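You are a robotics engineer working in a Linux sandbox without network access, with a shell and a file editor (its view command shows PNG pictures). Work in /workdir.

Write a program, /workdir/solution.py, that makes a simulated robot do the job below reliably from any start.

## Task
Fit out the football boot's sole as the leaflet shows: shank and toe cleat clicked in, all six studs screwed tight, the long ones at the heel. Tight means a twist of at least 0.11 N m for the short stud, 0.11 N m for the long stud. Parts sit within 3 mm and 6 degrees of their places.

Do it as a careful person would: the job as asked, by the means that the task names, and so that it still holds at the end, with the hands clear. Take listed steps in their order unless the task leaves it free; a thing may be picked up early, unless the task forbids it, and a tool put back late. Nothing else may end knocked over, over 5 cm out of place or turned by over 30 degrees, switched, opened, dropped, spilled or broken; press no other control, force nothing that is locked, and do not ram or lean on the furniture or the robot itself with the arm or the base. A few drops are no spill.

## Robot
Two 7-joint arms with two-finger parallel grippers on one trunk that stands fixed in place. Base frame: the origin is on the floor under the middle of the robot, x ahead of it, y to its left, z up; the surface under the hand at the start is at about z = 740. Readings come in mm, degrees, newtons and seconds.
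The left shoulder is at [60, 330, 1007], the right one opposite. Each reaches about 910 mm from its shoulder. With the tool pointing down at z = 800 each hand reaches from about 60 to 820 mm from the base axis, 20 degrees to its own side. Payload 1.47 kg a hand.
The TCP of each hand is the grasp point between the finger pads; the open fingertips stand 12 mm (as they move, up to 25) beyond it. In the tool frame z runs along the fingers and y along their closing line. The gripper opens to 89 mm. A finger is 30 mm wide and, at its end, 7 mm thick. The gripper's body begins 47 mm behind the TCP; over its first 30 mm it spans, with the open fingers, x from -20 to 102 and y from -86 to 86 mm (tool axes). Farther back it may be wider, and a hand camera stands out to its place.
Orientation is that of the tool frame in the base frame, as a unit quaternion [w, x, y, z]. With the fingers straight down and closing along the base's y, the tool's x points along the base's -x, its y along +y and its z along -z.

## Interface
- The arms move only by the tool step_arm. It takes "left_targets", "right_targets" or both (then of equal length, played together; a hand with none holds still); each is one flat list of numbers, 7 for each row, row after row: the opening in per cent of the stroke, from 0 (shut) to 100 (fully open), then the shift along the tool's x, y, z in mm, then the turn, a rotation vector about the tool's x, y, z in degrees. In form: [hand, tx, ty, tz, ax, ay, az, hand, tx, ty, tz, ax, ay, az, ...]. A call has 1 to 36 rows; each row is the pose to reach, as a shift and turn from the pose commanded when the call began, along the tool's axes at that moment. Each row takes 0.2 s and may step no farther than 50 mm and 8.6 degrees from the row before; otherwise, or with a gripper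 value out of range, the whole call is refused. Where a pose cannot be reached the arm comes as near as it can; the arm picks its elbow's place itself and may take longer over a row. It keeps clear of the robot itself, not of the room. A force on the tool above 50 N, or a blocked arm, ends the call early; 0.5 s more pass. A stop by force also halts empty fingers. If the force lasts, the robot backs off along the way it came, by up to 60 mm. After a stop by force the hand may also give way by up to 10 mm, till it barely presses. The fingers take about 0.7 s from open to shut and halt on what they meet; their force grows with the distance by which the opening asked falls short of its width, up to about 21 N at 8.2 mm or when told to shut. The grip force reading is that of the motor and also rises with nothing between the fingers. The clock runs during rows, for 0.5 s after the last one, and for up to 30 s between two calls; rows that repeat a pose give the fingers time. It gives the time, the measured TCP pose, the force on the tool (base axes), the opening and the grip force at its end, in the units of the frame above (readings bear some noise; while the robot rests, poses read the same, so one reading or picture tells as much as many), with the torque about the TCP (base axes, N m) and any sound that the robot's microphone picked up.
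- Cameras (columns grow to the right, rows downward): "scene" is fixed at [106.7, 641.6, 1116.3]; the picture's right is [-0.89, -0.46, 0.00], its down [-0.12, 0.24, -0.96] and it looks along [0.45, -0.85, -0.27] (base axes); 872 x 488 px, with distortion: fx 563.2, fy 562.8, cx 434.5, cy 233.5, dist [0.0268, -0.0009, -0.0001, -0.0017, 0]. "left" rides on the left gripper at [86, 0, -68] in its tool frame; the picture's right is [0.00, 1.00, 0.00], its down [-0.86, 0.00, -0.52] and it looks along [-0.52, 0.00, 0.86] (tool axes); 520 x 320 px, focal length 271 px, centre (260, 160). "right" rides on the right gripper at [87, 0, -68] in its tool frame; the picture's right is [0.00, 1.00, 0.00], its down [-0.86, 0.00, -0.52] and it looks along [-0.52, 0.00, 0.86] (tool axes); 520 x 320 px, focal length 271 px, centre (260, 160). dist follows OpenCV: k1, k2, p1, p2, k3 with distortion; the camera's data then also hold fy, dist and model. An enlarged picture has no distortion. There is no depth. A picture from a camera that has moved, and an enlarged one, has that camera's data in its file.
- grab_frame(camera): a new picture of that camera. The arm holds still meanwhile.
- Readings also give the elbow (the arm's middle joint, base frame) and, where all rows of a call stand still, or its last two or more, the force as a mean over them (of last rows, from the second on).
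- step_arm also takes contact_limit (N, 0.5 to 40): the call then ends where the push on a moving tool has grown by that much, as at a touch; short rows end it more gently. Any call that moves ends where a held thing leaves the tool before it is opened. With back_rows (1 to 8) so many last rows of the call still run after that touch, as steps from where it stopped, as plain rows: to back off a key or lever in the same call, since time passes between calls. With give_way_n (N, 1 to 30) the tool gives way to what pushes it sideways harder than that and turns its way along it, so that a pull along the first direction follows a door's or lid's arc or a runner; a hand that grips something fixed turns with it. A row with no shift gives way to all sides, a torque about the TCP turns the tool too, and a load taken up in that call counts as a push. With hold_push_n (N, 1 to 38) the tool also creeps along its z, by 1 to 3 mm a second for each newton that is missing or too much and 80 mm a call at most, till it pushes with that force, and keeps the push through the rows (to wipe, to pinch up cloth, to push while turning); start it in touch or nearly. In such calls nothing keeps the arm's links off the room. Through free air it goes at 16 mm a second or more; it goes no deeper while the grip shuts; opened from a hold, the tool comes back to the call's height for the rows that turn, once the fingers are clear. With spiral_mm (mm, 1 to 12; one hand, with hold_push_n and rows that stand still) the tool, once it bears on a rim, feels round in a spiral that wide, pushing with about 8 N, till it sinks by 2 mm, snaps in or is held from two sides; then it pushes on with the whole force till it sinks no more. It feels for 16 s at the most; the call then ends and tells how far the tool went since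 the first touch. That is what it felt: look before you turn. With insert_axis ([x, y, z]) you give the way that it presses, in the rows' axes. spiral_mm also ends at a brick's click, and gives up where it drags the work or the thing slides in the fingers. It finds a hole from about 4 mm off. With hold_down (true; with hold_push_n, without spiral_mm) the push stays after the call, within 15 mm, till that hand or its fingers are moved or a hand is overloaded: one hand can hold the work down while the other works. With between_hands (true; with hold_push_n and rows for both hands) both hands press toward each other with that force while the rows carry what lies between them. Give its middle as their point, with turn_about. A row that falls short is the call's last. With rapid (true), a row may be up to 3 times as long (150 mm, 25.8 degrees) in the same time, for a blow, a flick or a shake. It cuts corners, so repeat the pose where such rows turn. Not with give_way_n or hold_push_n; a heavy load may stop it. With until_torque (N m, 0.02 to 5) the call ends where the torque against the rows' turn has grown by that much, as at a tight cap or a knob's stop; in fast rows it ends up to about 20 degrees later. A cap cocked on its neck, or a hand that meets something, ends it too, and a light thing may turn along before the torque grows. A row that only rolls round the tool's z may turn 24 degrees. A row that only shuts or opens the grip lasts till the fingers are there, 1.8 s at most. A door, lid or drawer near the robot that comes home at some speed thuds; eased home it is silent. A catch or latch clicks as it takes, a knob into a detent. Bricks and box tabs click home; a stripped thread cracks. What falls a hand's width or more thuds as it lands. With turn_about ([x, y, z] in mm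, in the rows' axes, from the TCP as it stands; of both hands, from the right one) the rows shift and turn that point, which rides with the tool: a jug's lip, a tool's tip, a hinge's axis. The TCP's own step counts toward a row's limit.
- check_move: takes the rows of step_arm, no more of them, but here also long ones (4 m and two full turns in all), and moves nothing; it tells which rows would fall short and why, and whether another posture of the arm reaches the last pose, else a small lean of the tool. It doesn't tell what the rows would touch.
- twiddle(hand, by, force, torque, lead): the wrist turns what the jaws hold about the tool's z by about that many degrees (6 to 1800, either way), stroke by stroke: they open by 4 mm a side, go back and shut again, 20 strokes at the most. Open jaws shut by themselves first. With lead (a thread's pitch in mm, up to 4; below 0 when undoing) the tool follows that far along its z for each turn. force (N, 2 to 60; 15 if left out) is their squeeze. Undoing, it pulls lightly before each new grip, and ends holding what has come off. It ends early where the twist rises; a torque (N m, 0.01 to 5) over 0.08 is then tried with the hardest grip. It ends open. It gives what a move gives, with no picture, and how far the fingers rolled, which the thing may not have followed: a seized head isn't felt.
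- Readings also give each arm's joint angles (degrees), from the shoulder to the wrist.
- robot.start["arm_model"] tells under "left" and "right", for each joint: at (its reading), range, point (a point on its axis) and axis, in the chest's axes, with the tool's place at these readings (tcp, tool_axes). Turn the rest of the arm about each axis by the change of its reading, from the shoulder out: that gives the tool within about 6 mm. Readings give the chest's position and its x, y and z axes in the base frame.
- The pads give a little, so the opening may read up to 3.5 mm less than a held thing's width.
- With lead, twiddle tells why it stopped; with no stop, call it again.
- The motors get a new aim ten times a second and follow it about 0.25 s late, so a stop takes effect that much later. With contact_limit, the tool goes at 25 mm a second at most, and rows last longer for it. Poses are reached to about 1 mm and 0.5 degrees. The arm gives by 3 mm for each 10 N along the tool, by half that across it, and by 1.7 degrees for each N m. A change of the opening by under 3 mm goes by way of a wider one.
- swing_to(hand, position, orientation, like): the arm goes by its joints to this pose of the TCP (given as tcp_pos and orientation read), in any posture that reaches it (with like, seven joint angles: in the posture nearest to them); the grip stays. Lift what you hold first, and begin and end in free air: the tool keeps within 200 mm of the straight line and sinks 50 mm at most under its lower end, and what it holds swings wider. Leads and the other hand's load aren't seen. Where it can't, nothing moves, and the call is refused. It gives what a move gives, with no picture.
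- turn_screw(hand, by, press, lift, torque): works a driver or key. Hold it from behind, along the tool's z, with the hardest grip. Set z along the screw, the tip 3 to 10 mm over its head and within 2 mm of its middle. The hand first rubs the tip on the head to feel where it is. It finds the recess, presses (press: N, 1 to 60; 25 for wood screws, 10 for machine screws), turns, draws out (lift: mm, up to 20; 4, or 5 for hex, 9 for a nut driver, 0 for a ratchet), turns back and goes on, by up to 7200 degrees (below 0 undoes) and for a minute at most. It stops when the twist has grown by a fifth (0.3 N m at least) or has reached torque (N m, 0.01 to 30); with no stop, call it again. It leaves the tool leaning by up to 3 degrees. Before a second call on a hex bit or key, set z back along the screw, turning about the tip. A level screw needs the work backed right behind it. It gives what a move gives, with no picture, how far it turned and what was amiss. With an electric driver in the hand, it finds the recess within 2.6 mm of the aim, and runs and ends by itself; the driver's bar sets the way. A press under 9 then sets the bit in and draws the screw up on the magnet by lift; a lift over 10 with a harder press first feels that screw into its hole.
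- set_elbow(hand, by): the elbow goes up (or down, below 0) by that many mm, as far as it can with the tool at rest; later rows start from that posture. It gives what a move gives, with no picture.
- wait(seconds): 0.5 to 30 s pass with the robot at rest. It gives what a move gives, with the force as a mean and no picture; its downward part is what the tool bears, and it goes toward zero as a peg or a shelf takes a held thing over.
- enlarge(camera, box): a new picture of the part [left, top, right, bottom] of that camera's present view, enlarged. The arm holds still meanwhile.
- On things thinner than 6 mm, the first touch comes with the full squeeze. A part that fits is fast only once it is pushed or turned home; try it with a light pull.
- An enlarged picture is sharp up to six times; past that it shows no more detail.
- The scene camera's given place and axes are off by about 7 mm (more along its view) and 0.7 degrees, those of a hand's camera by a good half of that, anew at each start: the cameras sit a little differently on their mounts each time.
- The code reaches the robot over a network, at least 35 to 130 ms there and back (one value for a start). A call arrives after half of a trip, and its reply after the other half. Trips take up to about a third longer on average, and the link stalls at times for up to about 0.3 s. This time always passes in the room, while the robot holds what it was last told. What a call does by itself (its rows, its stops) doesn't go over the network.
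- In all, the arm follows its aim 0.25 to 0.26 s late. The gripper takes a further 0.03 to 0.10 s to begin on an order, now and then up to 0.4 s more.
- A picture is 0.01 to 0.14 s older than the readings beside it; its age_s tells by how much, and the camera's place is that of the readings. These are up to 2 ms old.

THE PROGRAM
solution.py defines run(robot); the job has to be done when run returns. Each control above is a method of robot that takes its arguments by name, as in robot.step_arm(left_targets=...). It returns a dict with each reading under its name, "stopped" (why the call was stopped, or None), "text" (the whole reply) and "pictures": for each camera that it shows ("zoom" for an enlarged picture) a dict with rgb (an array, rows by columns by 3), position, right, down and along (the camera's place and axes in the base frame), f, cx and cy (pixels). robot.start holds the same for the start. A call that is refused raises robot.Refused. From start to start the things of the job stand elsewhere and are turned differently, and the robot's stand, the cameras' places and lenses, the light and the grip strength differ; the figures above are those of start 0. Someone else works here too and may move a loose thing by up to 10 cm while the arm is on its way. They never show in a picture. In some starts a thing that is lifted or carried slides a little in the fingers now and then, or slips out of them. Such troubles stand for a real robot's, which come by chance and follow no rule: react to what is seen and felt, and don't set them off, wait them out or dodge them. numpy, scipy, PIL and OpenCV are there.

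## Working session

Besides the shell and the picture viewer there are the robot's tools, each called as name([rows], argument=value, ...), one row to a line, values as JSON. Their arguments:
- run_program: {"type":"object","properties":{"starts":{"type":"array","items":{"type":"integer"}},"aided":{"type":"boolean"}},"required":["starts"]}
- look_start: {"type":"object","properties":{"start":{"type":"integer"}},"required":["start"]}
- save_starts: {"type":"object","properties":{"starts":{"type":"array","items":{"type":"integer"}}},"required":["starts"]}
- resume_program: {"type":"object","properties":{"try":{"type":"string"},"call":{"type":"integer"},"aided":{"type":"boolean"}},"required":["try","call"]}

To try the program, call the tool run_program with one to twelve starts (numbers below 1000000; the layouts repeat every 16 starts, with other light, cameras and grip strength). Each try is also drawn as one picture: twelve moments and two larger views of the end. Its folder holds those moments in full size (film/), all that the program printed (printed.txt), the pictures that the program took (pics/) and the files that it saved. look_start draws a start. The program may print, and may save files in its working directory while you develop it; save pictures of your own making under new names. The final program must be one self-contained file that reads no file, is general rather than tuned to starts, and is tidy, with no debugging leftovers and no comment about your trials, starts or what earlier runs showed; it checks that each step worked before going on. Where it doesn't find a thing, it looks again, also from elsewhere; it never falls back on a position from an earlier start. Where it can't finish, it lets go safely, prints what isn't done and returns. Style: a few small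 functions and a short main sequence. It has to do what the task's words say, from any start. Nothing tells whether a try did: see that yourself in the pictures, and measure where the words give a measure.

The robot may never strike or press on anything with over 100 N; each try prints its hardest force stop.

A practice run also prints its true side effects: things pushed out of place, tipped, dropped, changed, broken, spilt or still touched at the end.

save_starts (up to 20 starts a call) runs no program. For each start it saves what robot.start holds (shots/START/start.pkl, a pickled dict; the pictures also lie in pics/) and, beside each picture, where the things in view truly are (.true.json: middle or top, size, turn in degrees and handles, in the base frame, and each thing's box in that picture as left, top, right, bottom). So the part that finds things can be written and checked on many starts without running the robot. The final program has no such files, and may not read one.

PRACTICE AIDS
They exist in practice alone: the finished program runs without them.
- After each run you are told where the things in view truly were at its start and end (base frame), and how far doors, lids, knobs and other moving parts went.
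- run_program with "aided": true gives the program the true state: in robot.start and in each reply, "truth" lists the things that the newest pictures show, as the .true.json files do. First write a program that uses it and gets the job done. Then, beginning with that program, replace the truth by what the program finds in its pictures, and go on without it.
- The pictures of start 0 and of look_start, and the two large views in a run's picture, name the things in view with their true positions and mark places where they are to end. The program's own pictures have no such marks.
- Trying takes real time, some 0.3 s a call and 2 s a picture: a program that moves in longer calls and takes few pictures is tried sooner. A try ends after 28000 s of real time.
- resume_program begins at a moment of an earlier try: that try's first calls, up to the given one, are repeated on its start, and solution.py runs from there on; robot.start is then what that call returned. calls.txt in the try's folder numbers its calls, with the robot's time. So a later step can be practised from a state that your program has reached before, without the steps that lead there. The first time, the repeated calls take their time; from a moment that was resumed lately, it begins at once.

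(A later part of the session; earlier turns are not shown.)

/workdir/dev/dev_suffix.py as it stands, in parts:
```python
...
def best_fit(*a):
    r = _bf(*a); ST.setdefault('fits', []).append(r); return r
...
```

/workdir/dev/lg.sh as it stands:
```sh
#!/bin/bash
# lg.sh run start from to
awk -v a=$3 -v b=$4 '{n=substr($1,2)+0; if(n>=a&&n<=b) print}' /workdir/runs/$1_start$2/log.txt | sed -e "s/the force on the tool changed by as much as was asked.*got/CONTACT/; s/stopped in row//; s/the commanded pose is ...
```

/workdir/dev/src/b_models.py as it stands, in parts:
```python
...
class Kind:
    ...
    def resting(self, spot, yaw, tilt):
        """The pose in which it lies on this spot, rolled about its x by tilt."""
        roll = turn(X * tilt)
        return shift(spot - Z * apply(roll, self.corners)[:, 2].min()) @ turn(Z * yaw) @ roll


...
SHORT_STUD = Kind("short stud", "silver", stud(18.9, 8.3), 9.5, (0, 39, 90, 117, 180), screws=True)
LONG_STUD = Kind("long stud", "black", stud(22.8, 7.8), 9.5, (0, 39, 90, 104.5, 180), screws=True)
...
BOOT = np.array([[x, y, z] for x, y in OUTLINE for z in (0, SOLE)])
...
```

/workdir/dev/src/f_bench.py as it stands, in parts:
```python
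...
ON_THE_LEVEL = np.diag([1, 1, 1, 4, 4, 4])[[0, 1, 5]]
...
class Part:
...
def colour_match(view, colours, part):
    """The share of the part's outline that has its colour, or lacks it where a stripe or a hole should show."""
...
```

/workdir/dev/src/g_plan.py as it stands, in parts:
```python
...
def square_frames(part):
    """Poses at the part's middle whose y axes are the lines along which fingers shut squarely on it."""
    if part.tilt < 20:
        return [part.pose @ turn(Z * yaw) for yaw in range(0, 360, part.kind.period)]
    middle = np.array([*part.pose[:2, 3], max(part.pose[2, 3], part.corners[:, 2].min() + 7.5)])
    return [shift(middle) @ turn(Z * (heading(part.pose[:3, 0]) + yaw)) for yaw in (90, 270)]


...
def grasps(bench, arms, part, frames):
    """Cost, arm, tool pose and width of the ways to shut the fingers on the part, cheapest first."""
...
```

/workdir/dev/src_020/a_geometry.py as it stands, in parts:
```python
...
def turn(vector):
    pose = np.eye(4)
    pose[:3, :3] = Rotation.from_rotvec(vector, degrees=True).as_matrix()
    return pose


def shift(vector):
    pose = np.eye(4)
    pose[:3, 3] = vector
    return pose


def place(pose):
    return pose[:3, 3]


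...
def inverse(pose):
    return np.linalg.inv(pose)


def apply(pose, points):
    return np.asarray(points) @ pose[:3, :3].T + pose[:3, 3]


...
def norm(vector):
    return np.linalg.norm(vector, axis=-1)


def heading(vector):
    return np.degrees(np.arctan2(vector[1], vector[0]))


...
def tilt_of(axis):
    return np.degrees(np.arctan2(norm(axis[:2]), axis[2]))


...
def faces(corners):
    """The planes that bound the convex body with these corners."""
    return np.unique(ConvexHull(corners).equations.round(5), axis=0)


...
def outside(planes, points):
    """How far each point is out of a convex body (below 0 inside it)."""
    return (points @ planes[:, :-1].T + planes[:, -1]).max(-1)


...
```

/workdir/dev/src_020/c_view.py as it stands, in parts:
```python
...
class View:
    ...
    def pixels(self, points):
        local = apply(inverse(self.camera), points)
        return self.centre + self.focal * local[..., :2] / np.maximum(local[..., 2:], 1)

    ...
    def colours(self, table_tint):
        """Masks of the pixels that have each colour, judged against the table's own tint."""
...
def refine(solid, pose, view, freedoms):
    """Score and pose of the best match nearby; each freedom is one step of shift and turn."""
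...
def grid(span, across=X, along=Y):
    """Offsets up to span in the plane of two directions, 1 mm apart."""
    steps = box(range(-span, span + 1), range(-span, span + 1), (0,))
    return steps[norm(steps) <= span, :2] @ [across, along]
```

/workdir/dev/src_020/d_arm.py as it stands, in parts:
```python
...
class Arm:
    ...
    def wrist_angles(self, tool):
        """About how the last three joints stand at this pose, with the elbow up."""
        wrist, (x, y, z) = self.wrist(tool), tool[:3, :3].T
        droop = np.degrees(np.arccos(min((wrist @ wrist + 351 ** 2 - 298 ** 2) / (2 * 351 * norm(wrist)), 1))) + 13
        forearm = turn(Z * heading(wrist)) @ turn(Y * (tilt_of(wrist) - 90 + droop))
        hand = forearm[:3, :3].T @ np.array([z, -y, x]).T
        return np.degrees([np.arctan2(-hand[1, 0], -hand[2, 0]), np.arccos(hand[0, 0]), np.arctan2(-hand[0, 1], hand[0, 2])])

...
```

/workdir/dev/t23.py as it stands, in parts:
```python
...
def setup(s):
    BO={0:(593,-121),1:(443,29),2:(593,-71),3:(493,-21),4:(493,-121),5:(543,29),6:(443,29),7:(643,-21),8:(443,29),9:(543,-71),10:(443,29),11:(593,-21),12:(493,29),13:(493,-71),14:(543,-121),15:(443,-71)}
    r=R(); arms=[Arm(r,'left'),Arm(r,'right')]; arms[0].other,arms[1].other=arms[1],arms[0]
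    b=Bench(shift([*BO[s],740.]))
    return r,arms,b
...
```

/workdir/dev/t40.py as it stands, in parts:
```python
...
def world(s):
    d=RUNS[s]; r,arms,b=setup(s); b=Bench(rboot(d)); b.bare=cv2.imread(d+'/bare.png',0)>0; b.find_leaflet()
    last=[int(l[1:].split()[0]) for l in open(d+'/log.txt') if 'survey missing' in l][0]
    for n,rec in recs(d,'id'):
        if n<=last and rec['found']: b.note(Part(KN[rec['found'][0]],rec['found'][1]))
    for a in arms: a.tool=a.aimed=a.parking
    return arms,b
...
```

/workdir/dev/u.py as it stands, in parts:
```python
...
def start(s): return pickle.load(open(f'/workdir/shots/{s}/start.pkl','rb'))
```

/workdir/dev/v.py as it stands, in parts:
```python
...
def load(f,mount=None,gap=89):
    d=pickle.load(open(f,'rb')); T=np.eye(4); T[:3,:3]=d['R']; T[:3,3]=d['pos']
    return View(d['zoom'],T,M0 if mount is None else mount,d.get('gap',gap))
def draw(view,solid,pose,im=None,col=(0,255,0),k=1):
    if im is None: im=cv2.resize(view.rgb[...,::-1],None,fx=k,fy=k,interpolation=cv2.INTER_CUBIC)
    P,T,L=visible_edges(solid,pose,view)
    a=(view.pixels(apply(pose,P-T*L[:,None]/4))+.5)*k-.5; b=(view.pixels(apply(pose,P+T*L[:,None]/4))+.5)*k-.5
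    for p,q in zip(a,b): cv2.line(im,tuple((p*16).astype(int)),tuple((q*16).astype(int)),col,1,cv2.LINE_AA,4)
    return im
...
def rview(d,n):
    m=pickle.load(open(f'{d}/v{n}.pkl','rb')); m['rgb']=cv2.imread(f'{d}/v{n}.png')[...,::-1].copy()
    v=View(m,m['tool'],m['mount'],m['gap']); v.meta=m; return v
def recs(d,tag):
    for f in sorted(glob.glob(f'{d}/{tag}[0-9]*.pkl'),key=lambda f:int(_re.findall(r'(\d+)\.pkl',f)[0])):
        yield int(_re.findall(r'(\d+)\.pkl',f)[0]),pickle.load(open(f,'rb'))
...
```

```bash
cd /workdir/dev; n=$(grep "looks at" ../runs/023_start140/log.txt | head -1 | sed 's/^\[\([0-9]*\).*/\1/'); ./lg.sh 023 140 $((n-20)) $((n+3)) 215 | grep "identify\|plan\|FAILED"; echo; n=$(grep "cannot get" ../runs/023_start142/log.txt | head -1 | sed 's/^\[\([0-9]*\).*/\1/'); ./lg.sh 023 142 $((n-14)) $((n+14)) 215 | grep "identify\|plan\|FAILED"; echo;  n=$(grep "blocked" ../runs/023_start129/log.txt | head -1 | sed 's/^\[\([0-9]*\).*/\1/'); ./lg.sh 023 129 $((n-12)) $((n+25)) 215; awk -v a=$((n-14)) -v b=$((n+25)) '$1>=a&&$1<=b' ../runs/023_start129/joints.txt
```

```text
[381 1187s] plan short stud at [337.2 -0.1 749.2] y-123 t117 left cost 4.3 tilt 0->32 roll [ 0. 28. 17.]->[ 1. 65. 1.] side -8 depth 3.0 w 19.4/33 to [393.1 309.1 748.7] y-90 t85 3s
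[384 1193s] identify [337.2 -0.1 749.2] -> short stud 0.47 [341.6 -2.7 749.5] y56 t0 | true [338, 0, 749] y-123 t116 2s
[384 1193s] plan short stud at [341.6 -2.7 749.5] y56 t0 left cost 1.2 tilt 0->0 roll [ -0. 29. -15.]->[ 0. 57. 1.] side 0 depth 3.0 w 16.8/31 to [517.5 53.2 889.1] y90 t0 0s
[388 1199s] identify [341.6 -2.7 749.5] -> short stud 0.42 [337.6 0.2 749.2] y-123 t117 | true [338, 0, 749] y-123 t116 2s
[388 1199s] plan short stud at [337.6 0.2 749.2] y-123 t117 left cost 4.3 tilt 0->32 roll [ 0. 28. 17.]->[ 1. 65. 1.] side -8 depth 3.0 w 19.4/33 to [393.1 309.1 748.7] y-90 t85 2s
[392 1208s] identify [337.6 0.2 749.2] -> short stud 0.51 [341.6 -2.8 749.5] y57 t0 | true [338, 0, 749] y-123 t116 2s
[392 1208s] plan short stud at [341.6 -2.8 749.5] y57 t0 left cost 1.2 tilt 0->0 roll [ -0. 29. -14.]->[ 0. 57. 1.] side -0 depth 3.0 w 16.8/31 to [517.5 53.2 889.1] y90 t0 1s
[396 1215s] identify [341.6 -2.8 749.5] -> short stud 0.43 [337.4 -0.1 749.2] y-124 t117 | true [338, 0, 749] y-123 t116 1s
[396 1215s] plan short stud at [337.4 -0.1 749.2] y-124 t117 left cost 4.3 tilt 0->32 roll [ 0. 28. 17.]->[ 1. 65. 1.] side -8 depth 3.0 w 19.4/33 to [393.1 309.1 748.7] y-90 t85 3s
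[396 1215s] approach FAILED: the looks at the short stud disagree

[171 327s] plan FAILED: the fingers cannot get at the forefoot rail
[176 346s] identify ['forefoot rail'] [ 518.6 -120.7 877.6] -> none best 0.28 | true [567, -121, 877] y90 t0 2s
[179 350s] identify [ 620.3 -128.6 748.1] -> forefoot rail 0.50 [ 598.5 -147.6 744.6] y39 t0 | true [600, -147, 752] y39 t164 2s
[179 350s] plan FAILED: the fingers cannot get at the forefoot rail
[184 370s] identify ['forefoot rail'] [ 518.6 -120.7 877.6] -> none best 0.32 | true [567, -121, 877] y90 t0 3s

[596 1932s] picked gap 19.6 of 19.4
[599 1940s] right {} [388.2, 400.9, 828.3] F [0, -0.5, -0.2] gap 19.6 ['the right forearm leant on something, up to 6 N']
[600 1942s] right {} [397.3, 409, 833.8] F [0.7, -0.5, -1] gap 19.6 ['the right forearm leant on something, up to 57 N', 'hardest press of base, trunk or arm so far: 57 N', ' 2 (right hand): the arm was blocked (for
[600 1942s] carry FAILED: the right arm was stopped: 2 (right hand): the arm was blocked (forearm on something outside); 
[601 1944s] right {} [391.9, 403.1, 957.2] F [-0.5, -0.2, 0.2] gap 19.6 ['the right forearm leant on something, up to 5 N', 'hardest press of base, trunk or arm so far: 57 N']
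[602 1948s] right {} [463.4, -314.1, 1028.3] F [0.1, 0.3, 0.5] gap 19.6 ['hardest press of base, trunk or arm so far: 57 N']
[603 1951s] right {} [485, -528.8, 1047.7] F [-0.2, 0.2, -0.8] gap 19.6 ['hardest press of base, trunk or arm so far: 57 N']
[604 1951s] right swing_to {'position': [486, -529, 1050], 'orientation': [-1.3253104020899323e-17, 0.9762960071199334, -0.2164396139381028, -5.978088900698841e-17], 'like': [-25, 0, 0, 100, 0, 80, 0]} [486.2, -528.
[605 1956s] right {} [265.4, 9.7, 960.2] F [0, 0, -0.3] gap 19.6 ['hardest press of base, trunk or arm so far: 57 N']
[606 1959s] right {} [267.4, 9, 793.6] F [-0.2, 0.6, 0.9] gap 19.6 ['hardest press of base, trunk or arm so far: 57 N']
[607 1960s] right {} [267.1, 8.9, 783.4] F [0.5, -0.3, -0.9] gap 19.6 ['hardest press of base, trunk or arm so far: 57 N']
[608 1961s] right {} [268.2, 8.6, 782.1] F [1.2, 0.4, -0.1] gap 19.6 ['hardest press of base, trunk or arm so far: 57 N']
[609 1962s] right {} [267.2, 8.9, 782] F [-0.4, 0.3, -0.2] gap 19.6 ['hardest press of base, trunk or arm so far: 57 N']
[610 1963s] right {} [267.1, 8.9, 780.9] F [-0.4, -0.7, 1] gap 18.1 ['hardest press of base, trunk or arm so far: 57 N']
[611 1963s] right {'contact_limit': 3} [267, 9.2, 781.5] F [-0.3, 0.3, 0.8] gap 0.0 ['hardest press of base, trunk or arm so far: 57 N', ' 1 (right hand): the held thing left the tool; ']
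[611 1963s] lowered, off [-0.3 0.5 12. ]
[612 1965s] right {} [267.1, 9.2, 781.5] F [-0.8, 0.8, 0.7] gap 4.1 ['hardest press of base, trunk or arm so far: 57 N']
[613 1966s] right {} [266.2, 9.3, 841.4] F [0.9, -0.2, -0.7] gap 4.1 ['hardest press of base, trunk or arm so far: 57 N']
[614 1968s] right {} [266.2, 9.5, 958.6] F [0.4, 0.5, -0.2] gap 4.1 ['hardest press of base, trunk or arm so far: 57 N']
[615 1973s] right {} [484.9, -528.2, 1048.4] F [0.3, -0.2, 0] gap 4.1 ['hardest press of base, trunk or arm so far: 57 N']
[616 1974s] right swing_to {'position': [486, -529, 1050], 'orientation': [-1.3253104020899323e-17, 0.9762960071199334, -0.2164396139381028, -5.978088900698841e-17], 'like': [-25, 0, 0, 100, 0, 80, 0]} [486.2, -528.
[617 1976s] left {} [455.5, 137.4, 973.9] F [0.3, 0.3, 0.4] gap 89.1 ['hardest press of base, trunk or arm so far: 57 N']
[618 1976s] on sole long stud False score 0.39 off [ 7.1 -4.2 0. ] yaw 12.8 | true [424, 136, 887] y74 t0
[619 1976s] identify ['long stud'] [465.7 136.1 889.2] -> none best 0.42 | true [424, 136, 887] y74 t0 6s
[620 1985s] left {} [299.6, -46.2, 976.4] F [0.9, -0.2, 1.5] gap 89.1 ['hardest press of base, trunk or arm so far: 57 N']
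[622 1985s] identify [272.5 -15.1 748.1] -> long stud 0.53 [270.4 -6.9 749.2] y-154 t104 | true [270, -5, 749] y26 t105 3s
[622 1985s] hunt True
[622 1985s] plan long stud at [270.4 -6.9 749.2] y-154 t104 right cost 19.2 tilt 10->54 roll [14. 35. 41.]->[-87. 39. 122.] side 11 depth 3.0 w 19.4/33 to [582.9 249.2 748.8] y180 t41 15s
[623 2006s] left {} [487.6, 528, 1049.8] F [0.9, 0, -0.1] gap 89.1 ['hardest press of base, trunk or arm so far: 57 N']
[624 2007s] left swing_to {'position': [486, 529, 1050], 'orientation': [1.3253104020899323e-17, 0.9762960071199334, 0.2164396139381028, -5.978088900698841e-17], 'like': [-25, 0, 0, 100, 0, 80, 0]} [485.6, 529.7, 10
[625 2012s] right {} [262.8, 4.6, 958.6] F [-0.4, -0.3, 0.3] gap 32.7 ['hardest press of base, trunk or arm so far: 57 N']
586 right [266.8  10.  827.7] tilt 10 [ 42.   3.  21. 138. -14.  45. -51.] [  98. -273. 1296.]
588 right [267.9  10.2 827.9] tilt 10 [ 42.   3.  21. 138. -15.  45. -51.] [  98. -273. 1296.]
603 right [ 485.  -528.8 1047.7] tilt 0 [-25.  -2.   0. 106.  -0.  76.   0.] [  98. -346. 1301.]
606 right [267.4   9.  793.6] tilt 10 [ 25.  10.  37. 139. -23.  40. -44.] [ 129. -264. 1288.]
615 right [ 484.9 -528.2 1048.4] tilt 0 [-24.  -2.  -1. 106.   0.  76.   0.] [  98. -350. 1303.]
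617 left [455.5 137.4 973.9] tilt 0 [  5.  -6.  20. 122.   3.  64.  -2.] [  77.  313. 1302.]
620 left [299.6 -46.2 976.4] tilt 0 [ 21.  -6.  36. 121.   4.  64.  -2.] [  62.  297. 1302.]
623 left [ 487.6  528.  1049.8] tilt 0 [-18.  -2.  -7. 105.  -0.  76.   0.] [ 100.  349. 1301.]
```

```bash
cd /workdir/dev; ./lg.sh 023 129 575 598 230 | grep "plan\|identify"; grep -h "leant" ../runs/02[0-3]_start*/log.txt ../runs/01[3-9]_start*/log.txt | cut -c1-140 | head; sed -n 598,602p ../runs/023_start129/calls.txt | cut -c1-200; ls ../runs/023_start129/film; python3 - <<'E'
import pickle,numpy as np
s=pickle.load(open('/workdir/shots/1/start.pkl','rb')); m=s['arm_model']['right']
for j in m['joints'] if isinstance(m,dict) and 'joints' in m else m.items(): print(j)
E
```

```text
[583 1896s] identify [282.9 -10.8 754.8] -> long stud 0.56 [275.6 -3.4 749.2] y-146 t104 | true [274, -2, 749] y-121 t105 3s
[583 1896s] plan long stud at [275.6 -3.4 749.2] y-146 t104 right cost 19.4 tilt 10->54 roll [16. 34. 47.]->[-65. 54. 105.] side 11 depth 3.0 w 19.4/33 to [382.9 409.2 748.8] y-150 t41 7s
[587 1912s] identify [275.6 -3.4 749.2] -> long stud 0.60 [275.7 -3.5 749.2] y-145 t104 | true [274, -2, 749] y-121 t105 2s
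[587 1912s] plan long stud at [275.7 -3.5 749.2] y-145 t104 right cost 18.9 tilt 10->54 roll [16. 34. 47.]->[-65. 54. 105.] side 11 depth 3.0 w 19.4/33 to [382.9 409.2 748.8] y-150 t41 6s
[599 1940s]     right step_arm {} [388.2, 400.9, 828.3] F [0.0, -0.5, -0.2] gap 19.6 ['the right forearm leant on something, up to 6 N']
[600 1942s]     right step_arm {} [397.3, 409.0, 833.8] F [0.7, -0.5, -1.0] gap 19.6 ['the right forearm leant on something, up to 57 N', 'h
[601 1944s]     right step_arm {} [391.9, 403.1, 957.2] F [-0.5, -0.2, 0.2] gap 19.6 ['the right forearm leant on something, up to 5 N', 'ha
[640 2051s]     right step_arm {} [587.1, 235.8, 799.9] F [0.3, 0.2, 0.0] gap 19.4 ['the right forearm leant on something, up to 12 N', 'har
[641 2053s]     right step_arm {} [587.0, 235.8, 799.8] F [0.5, -0.3, -0.8] gap 19.4 ['the right forearm leant on something, up to 13 N', 'h
[642 2054s]     right step_arm {} [590.9, 236.7, 797.7] F [-0.2, -0.6, 0.5] gap 19.4 ['the right forearm leant on something, up to 27 N', 'h
[643 2055s]     right step_arm {} [590.9, 236.7, 797.7] F [-1.0, -0.1, -0.5] gap 19.4 ['the right forearm leant on something, up to 27 N', '
[644 2057s]     right step_arm {} [579.5, 243.3, 949.0] F [0.2, 0.4, 0.5] gap 19.4 ['the right forearm leant on something, up to 28 N', 'har
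598 1937.8 s step_arm
599 1940.4 s step_arm
600 1941.6 s step_arm
601 1943.7 s step_arm
602 1948.5 s step_arm
00_0s.png
01_54s.png
02_118s.png
03_167s.png
04_264s.png
05_441s.png
06_751s.png
07_1016s.png
08_1312s.png
09_1590s.png
10_2012s.png
11_2409s.png
('at', [88.12, -24.94, -55.48, 111.51, -20.45, 83.64, -142.32])
('range', [[-175.0, 175.0], [-116.0, 118.0], [-175.0, 175.0], [-3.0, 181.0], [-175.0, 175.0], [-95.0, 178.0], [-175.0, 175.0]])
('point', [[60.0, -330.0, 0.0], [60.0, -330.0, 0.0], [55.9, -453.5, 265.7], [100.1, -428.0, 278.2], [392.5, -236.6, 312.6], [392.5, -236.6, 312.6], [452.7, -190.1, 215.7]])
('axis', [[0.0, 0.0, 1.0], [-0.9995, 0.0328, 0.0], [-0.0138, -0.4215, 0.9067], [-0.5418, 0.7653, 0.3475], [0.7869, 0.6072, -0.1102], [-0.6109, 0.7917, 0.0001], [0.0003, 0.0004, -1.0]])
('slides', [False, False, False, False, False, False, False])
('tcp', [452.7, -190.0, 65.9])
('tool_axes', [[-1.0, 0.0005, -0.0003], [0.0005, 1.0, 0.0004], [0.0003, 0.0004, -1.0]])
```

```bash
cd /workdir/dev; export OMP_NUM_THREADS=1 OPENBLAS_NUM_THREADS=1; cat > t66.py <<'E'
from t40 import *
d='/workdir/runs/023_start140'; ims=[]
R=dict(recs(d,'id'))
for n in (384,388):
    v=rview(d,n); row=[]
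    c=v.pixels(np.array([338,0,749.])).astype(int); k=3
    for pose in (None,R[384]['found'][1],R[388]['found'][1]):
        im=cv2.resize(v.rgb[...,::-1],None,fx=k,fy=k,interpolation=cv2.INTER_CUBIC) if pose is None else draw(v,SHORT_STUD.solid,pose,k=k)
        im=np.pad(im,((300,300),(300,300),(0,0))); row.append(im[c[1]*k+300-210:c[1]*k+300+210,c[0]*k+300-210:c[0]*k+300+210])
        if pose is not None: print(n,round(tilt_of(pose[:3,2])),round(refine(SHORT_STUD.solid,pose,v,ON_THE_LEVEL)[0],2),round(best_fit(SHORT_STUD.solid,[pose],v,grid(2),ON_THE_LEVEL)[0],2),round(colour_match(v,v.colours(v.meta['tint']),Part(SHORT_STUD,pose)),2))
    ims.append(np.hstack(row))
cv2.imwrite('o.png',np.vstack(ims))
E
python3 t66.py
```

```text
384 0 0.47 0.47 0.96
384 117 0.47 0.47 0.99
388 0 0.26 0.26 0.95
388 117 0.42 0.42 0.99
```

View /workdir/dev/o.png

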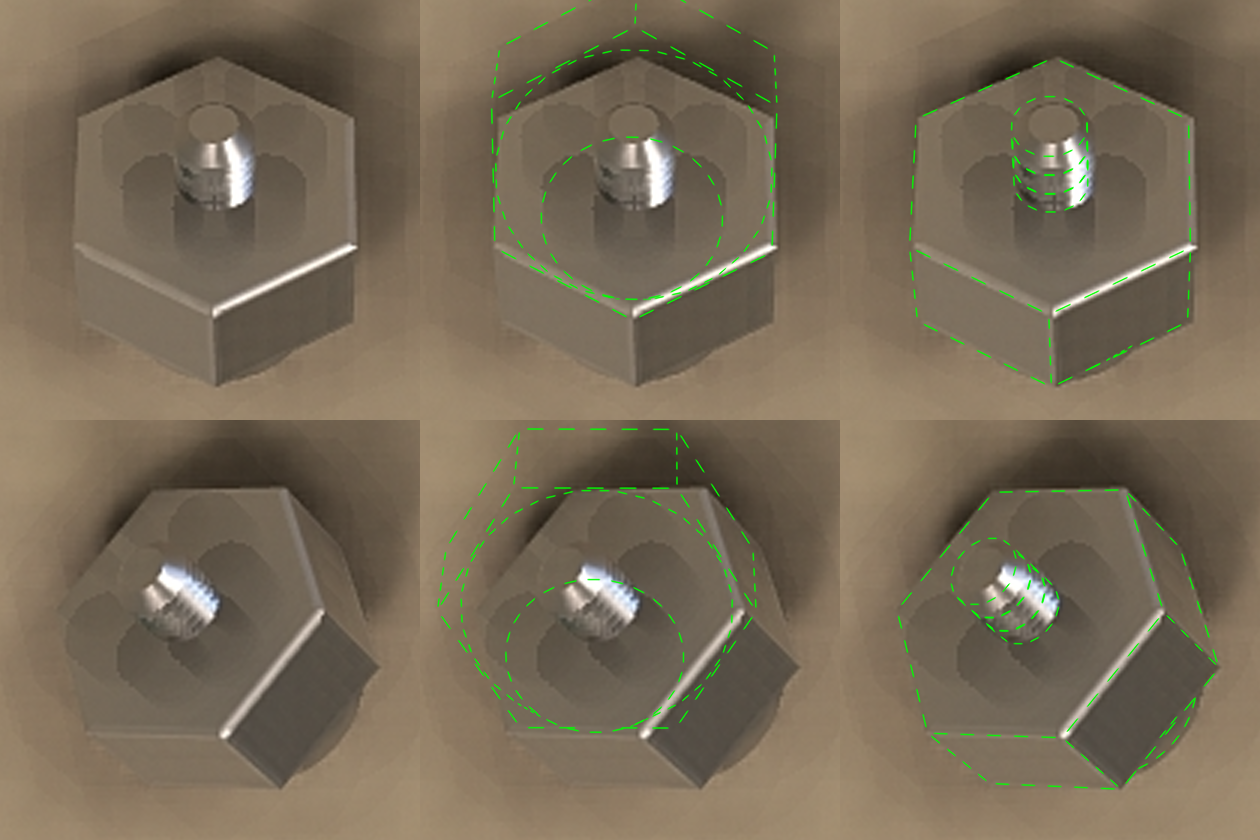

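```bash
cd /workdir/dev; export OMP_NUM_THREADS=1 OPENBLAS_NUM_THREADS=1; cat > t67.py <<'E'
from t40 import *
AM=pickle.load(open('/workdir/shots/1/start.pkl','rb'))['arm_model']
def fk(side,q):
    m=AM[side]; T=np.eye(4); out=[]
    for a,p,ax,qq in zip(m['at'],m['point'],m['axis'],q):
        out.append((apply(T,p)+Z*1007,T[:3,:3]@np.array(ax)))
        T=T@shift(p)@turn(np.array(ax)*(qq-a))@shift(-np.array(p))
    tool=shift(m['tcp']); tool[:3,:3]=np.array(m['tool_axes']).T
    return shift(Z*1007)@T@tool,out
def forearm(arm,tool):
    wrist=arm.wrist(tool); z=tool[:3,2]
    droop = np.degrees(np.arccos(min((wrist @ wrist + 351 ** 2 - 298 ** 2) / (2 * 351 * norm(wrist)), 1))) + 13
    f=(turn(Z * heading(wrist)) @ turn(Y * (tilt_of(wrist) - 90 + droop)))[:3,0]
    ac=f-(f@z)*z
    return wrist+arm.shoulder, place(tool)-247*z-76*ac/norm(ac), f
if __name__=='__main__':
  r,arms,b=setup(1); A={a.side:a for a in arms}; E=[]
  for f in glob.glob('/workdir/runs/02[0-3]_start*/joints.txt'):
    for l in open(f):
        v=[float(x) for x in _re.findall(r'-?\d+\.?\d*',l)] if 0 else [float(x) for x in re.findall(r'-?\d+\.?\d*',l)]
        side=l.split()[1]; pos,tilt,q=v[1:4],v[4],v[5:12]
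        if pos[2]<900 and tilt>=20:
            tool,J=fk(side,q); W0,W1,fd=forearm(A[side],tool); W,ax=J[4]
            E.append((tilt,norm(place(tool)-pos),norm(W0-W),norm(W1-W),norm(W0-200*fd-(W-200*ax)),norm(W1-200*fd-(W-200*ax)),(W1-W)[2],((W1-200*fd)-(W-200*ax))[2],W[2],ax[2]))
  E=np.array(E); print(len(E)); np.set_printoptions(precision=1,suppress=True,linewidth=150)
  print('tilt tcpErr W0 W1 tube0 tube1 dzW1 dzTube Wz axz')
  for p in (1,10,50,90,99): print(p,np.percentile(E,p,axis=0))
E
python3 t67.py; ./lg.sh 023 129 626 660 210 | grep -v "hardest press of base, trunk or arm so far: 57 N'\]$" | head -24
```

```text
137
tilt tcpErr W0 W1 tube0 tube1 dzW1 dzTube Wz axz
1 [  20.     0.7    2.2    0.3    1.4    1.8   -2.6    0.9 1032.8   -0.8]
10 [  20.     2.2    4.7    1.6   10.4   17.9    0.2    6.3 1046.8   -0.8]
50 [  25.     4.7   32.6    9.1   47.8   48.1    2.3   17.1 1071.8   -0.6]
90 [  40.     8.1   43.2   17.9  399.1  400.1    6.6  319.6 1088.8    0.8]
99 [  42.9   10.    57.2   25.1  400.1  400.2   12.6  338.1 1107.2    0.8]
[627 2013s] identify [270.4 -6.9 749.2] -> long stud 0.58 [271.2 -6.9 749.2] y-155 t104 | true [270, -5, 749] y26 t105 2s
[627 2013s] plan long stud at [271.2 -6.9 749.2] y-155 t104 right cost 18.7 tilt 10->54 roll [13. 36. 40.]->[-87. 39. 122.] side 11 depth 3.0 w 19.4/33 to [582.9 249.2 748.8] y180 t41 14s
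[636 2042s] picked gap 19.4 of 19.4
[643 2055s] carry FAILED: the right arm fell short
[649 2066s] right swing_to {'position': [486, -529, 1050], 'orientation': [-1.3253104020899323e-17, 0.9762960071199334, -0.2164396139381028, -5.978088900698841e-17], 'like': [-25, 0, 0, 100, 0, 80, 0]} [487.2, 
[656 2080s] right {'contact_limit': 3} [264.7, 6.9, 767.9] F [-0.8, -0.7, 0.9] gap 19.4 ['hardest press of base, trunk or arm so far: 57 N', " 18 (right hand): CONTACT"]
[656 2080s] lowered, off [-0.5 0.7 -0.3]
```

```bash
cd /workdir/dev; export OMP_NUM_THREADS=1 OPENBLAS_NUM_THREADS=1; cat > t68.py <<'E'
from t67 import *
arms,b=world(1); R=arms[1]
for (x,y,yaw),(tx,ty,tyaw),real in (((275.7,-3.5,-145),(382.9,409.2,-150),(397.3,409,833.8)),((271.2,-6.9,-155),(582.9,249.2,180),(590.9,236.7,797.7))):
    k=LONG_STUD; p=k.resting(np.array([x,y,740.]),yaw,104.5); t=k.resting(np.array([tx,ty,740.]),tyaw,41)
    for c,arm,g,w in grasps(b,[R],Part(k,p),square_frames(Part(k,p))):
        tool=t@inverse(p)@g
        if round(tilt_of(-g[:3,2]))==10 and abs(tilt_of(-tool[:3,2])-54)<1.5: break
    print(place(tool).round(),R.wrist_angles(tool).round())
    tool=shift(np.array(real)-place(tool))@tool
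    W0,W1,f=forearm(R,tool); print('W',W0.round(),W1.round(),'f',f.round(2))
    body=faces(apply(b.boot,BOOT*[1,1,156/133]))
    print([(apply(inverse(b.boot),W1-s*f).round().tolist(),round(outside(body,W1-s*f))) for s in (0,60,120,180,240,300)])
    P=place(tool)-247*tool[:3,2]; print('flange side',apply(inverse(b.boot),P).round(),round(outside(body,P)))
E
python3 t68.py
```

```text
[392. 394. 762.] [-66.  53. 106.]
W [437. 192. 968.] [429. 203. 987.] f [ 0.54  0.75 -0.38]
[([-14.0, 174.0, 246.0], 90), ([-47.0, 129.0, 269.0], 113), ([-79.0, 84.0, 292.0], 136), ([-112.0, 39.0, 315.0], 159), ([-144.0, -6.0, 338.0], 182), ([-176.0, -51.0, 361.0], 205)]
flange side [ 53. 208. 240.] 84
[583. 231. 762.] [-88.  39. 124.]
W [518.  24. 926.] [524.  59. 973.] f [ 0.57  0.44 -0.7 ]
[([81.0, 31.0, 233.0], 77), ([47.0, 4.0, 275.0], 119), ([13.0, -22.0, 317.0], 161), ([-21.0, -48.0, 359.0], 203), ([-54.0, -74.0, 401.0], 245), ([-88.0, -101.0, 443.0], 287)]
flange side [148.  10. 204.] 101
```

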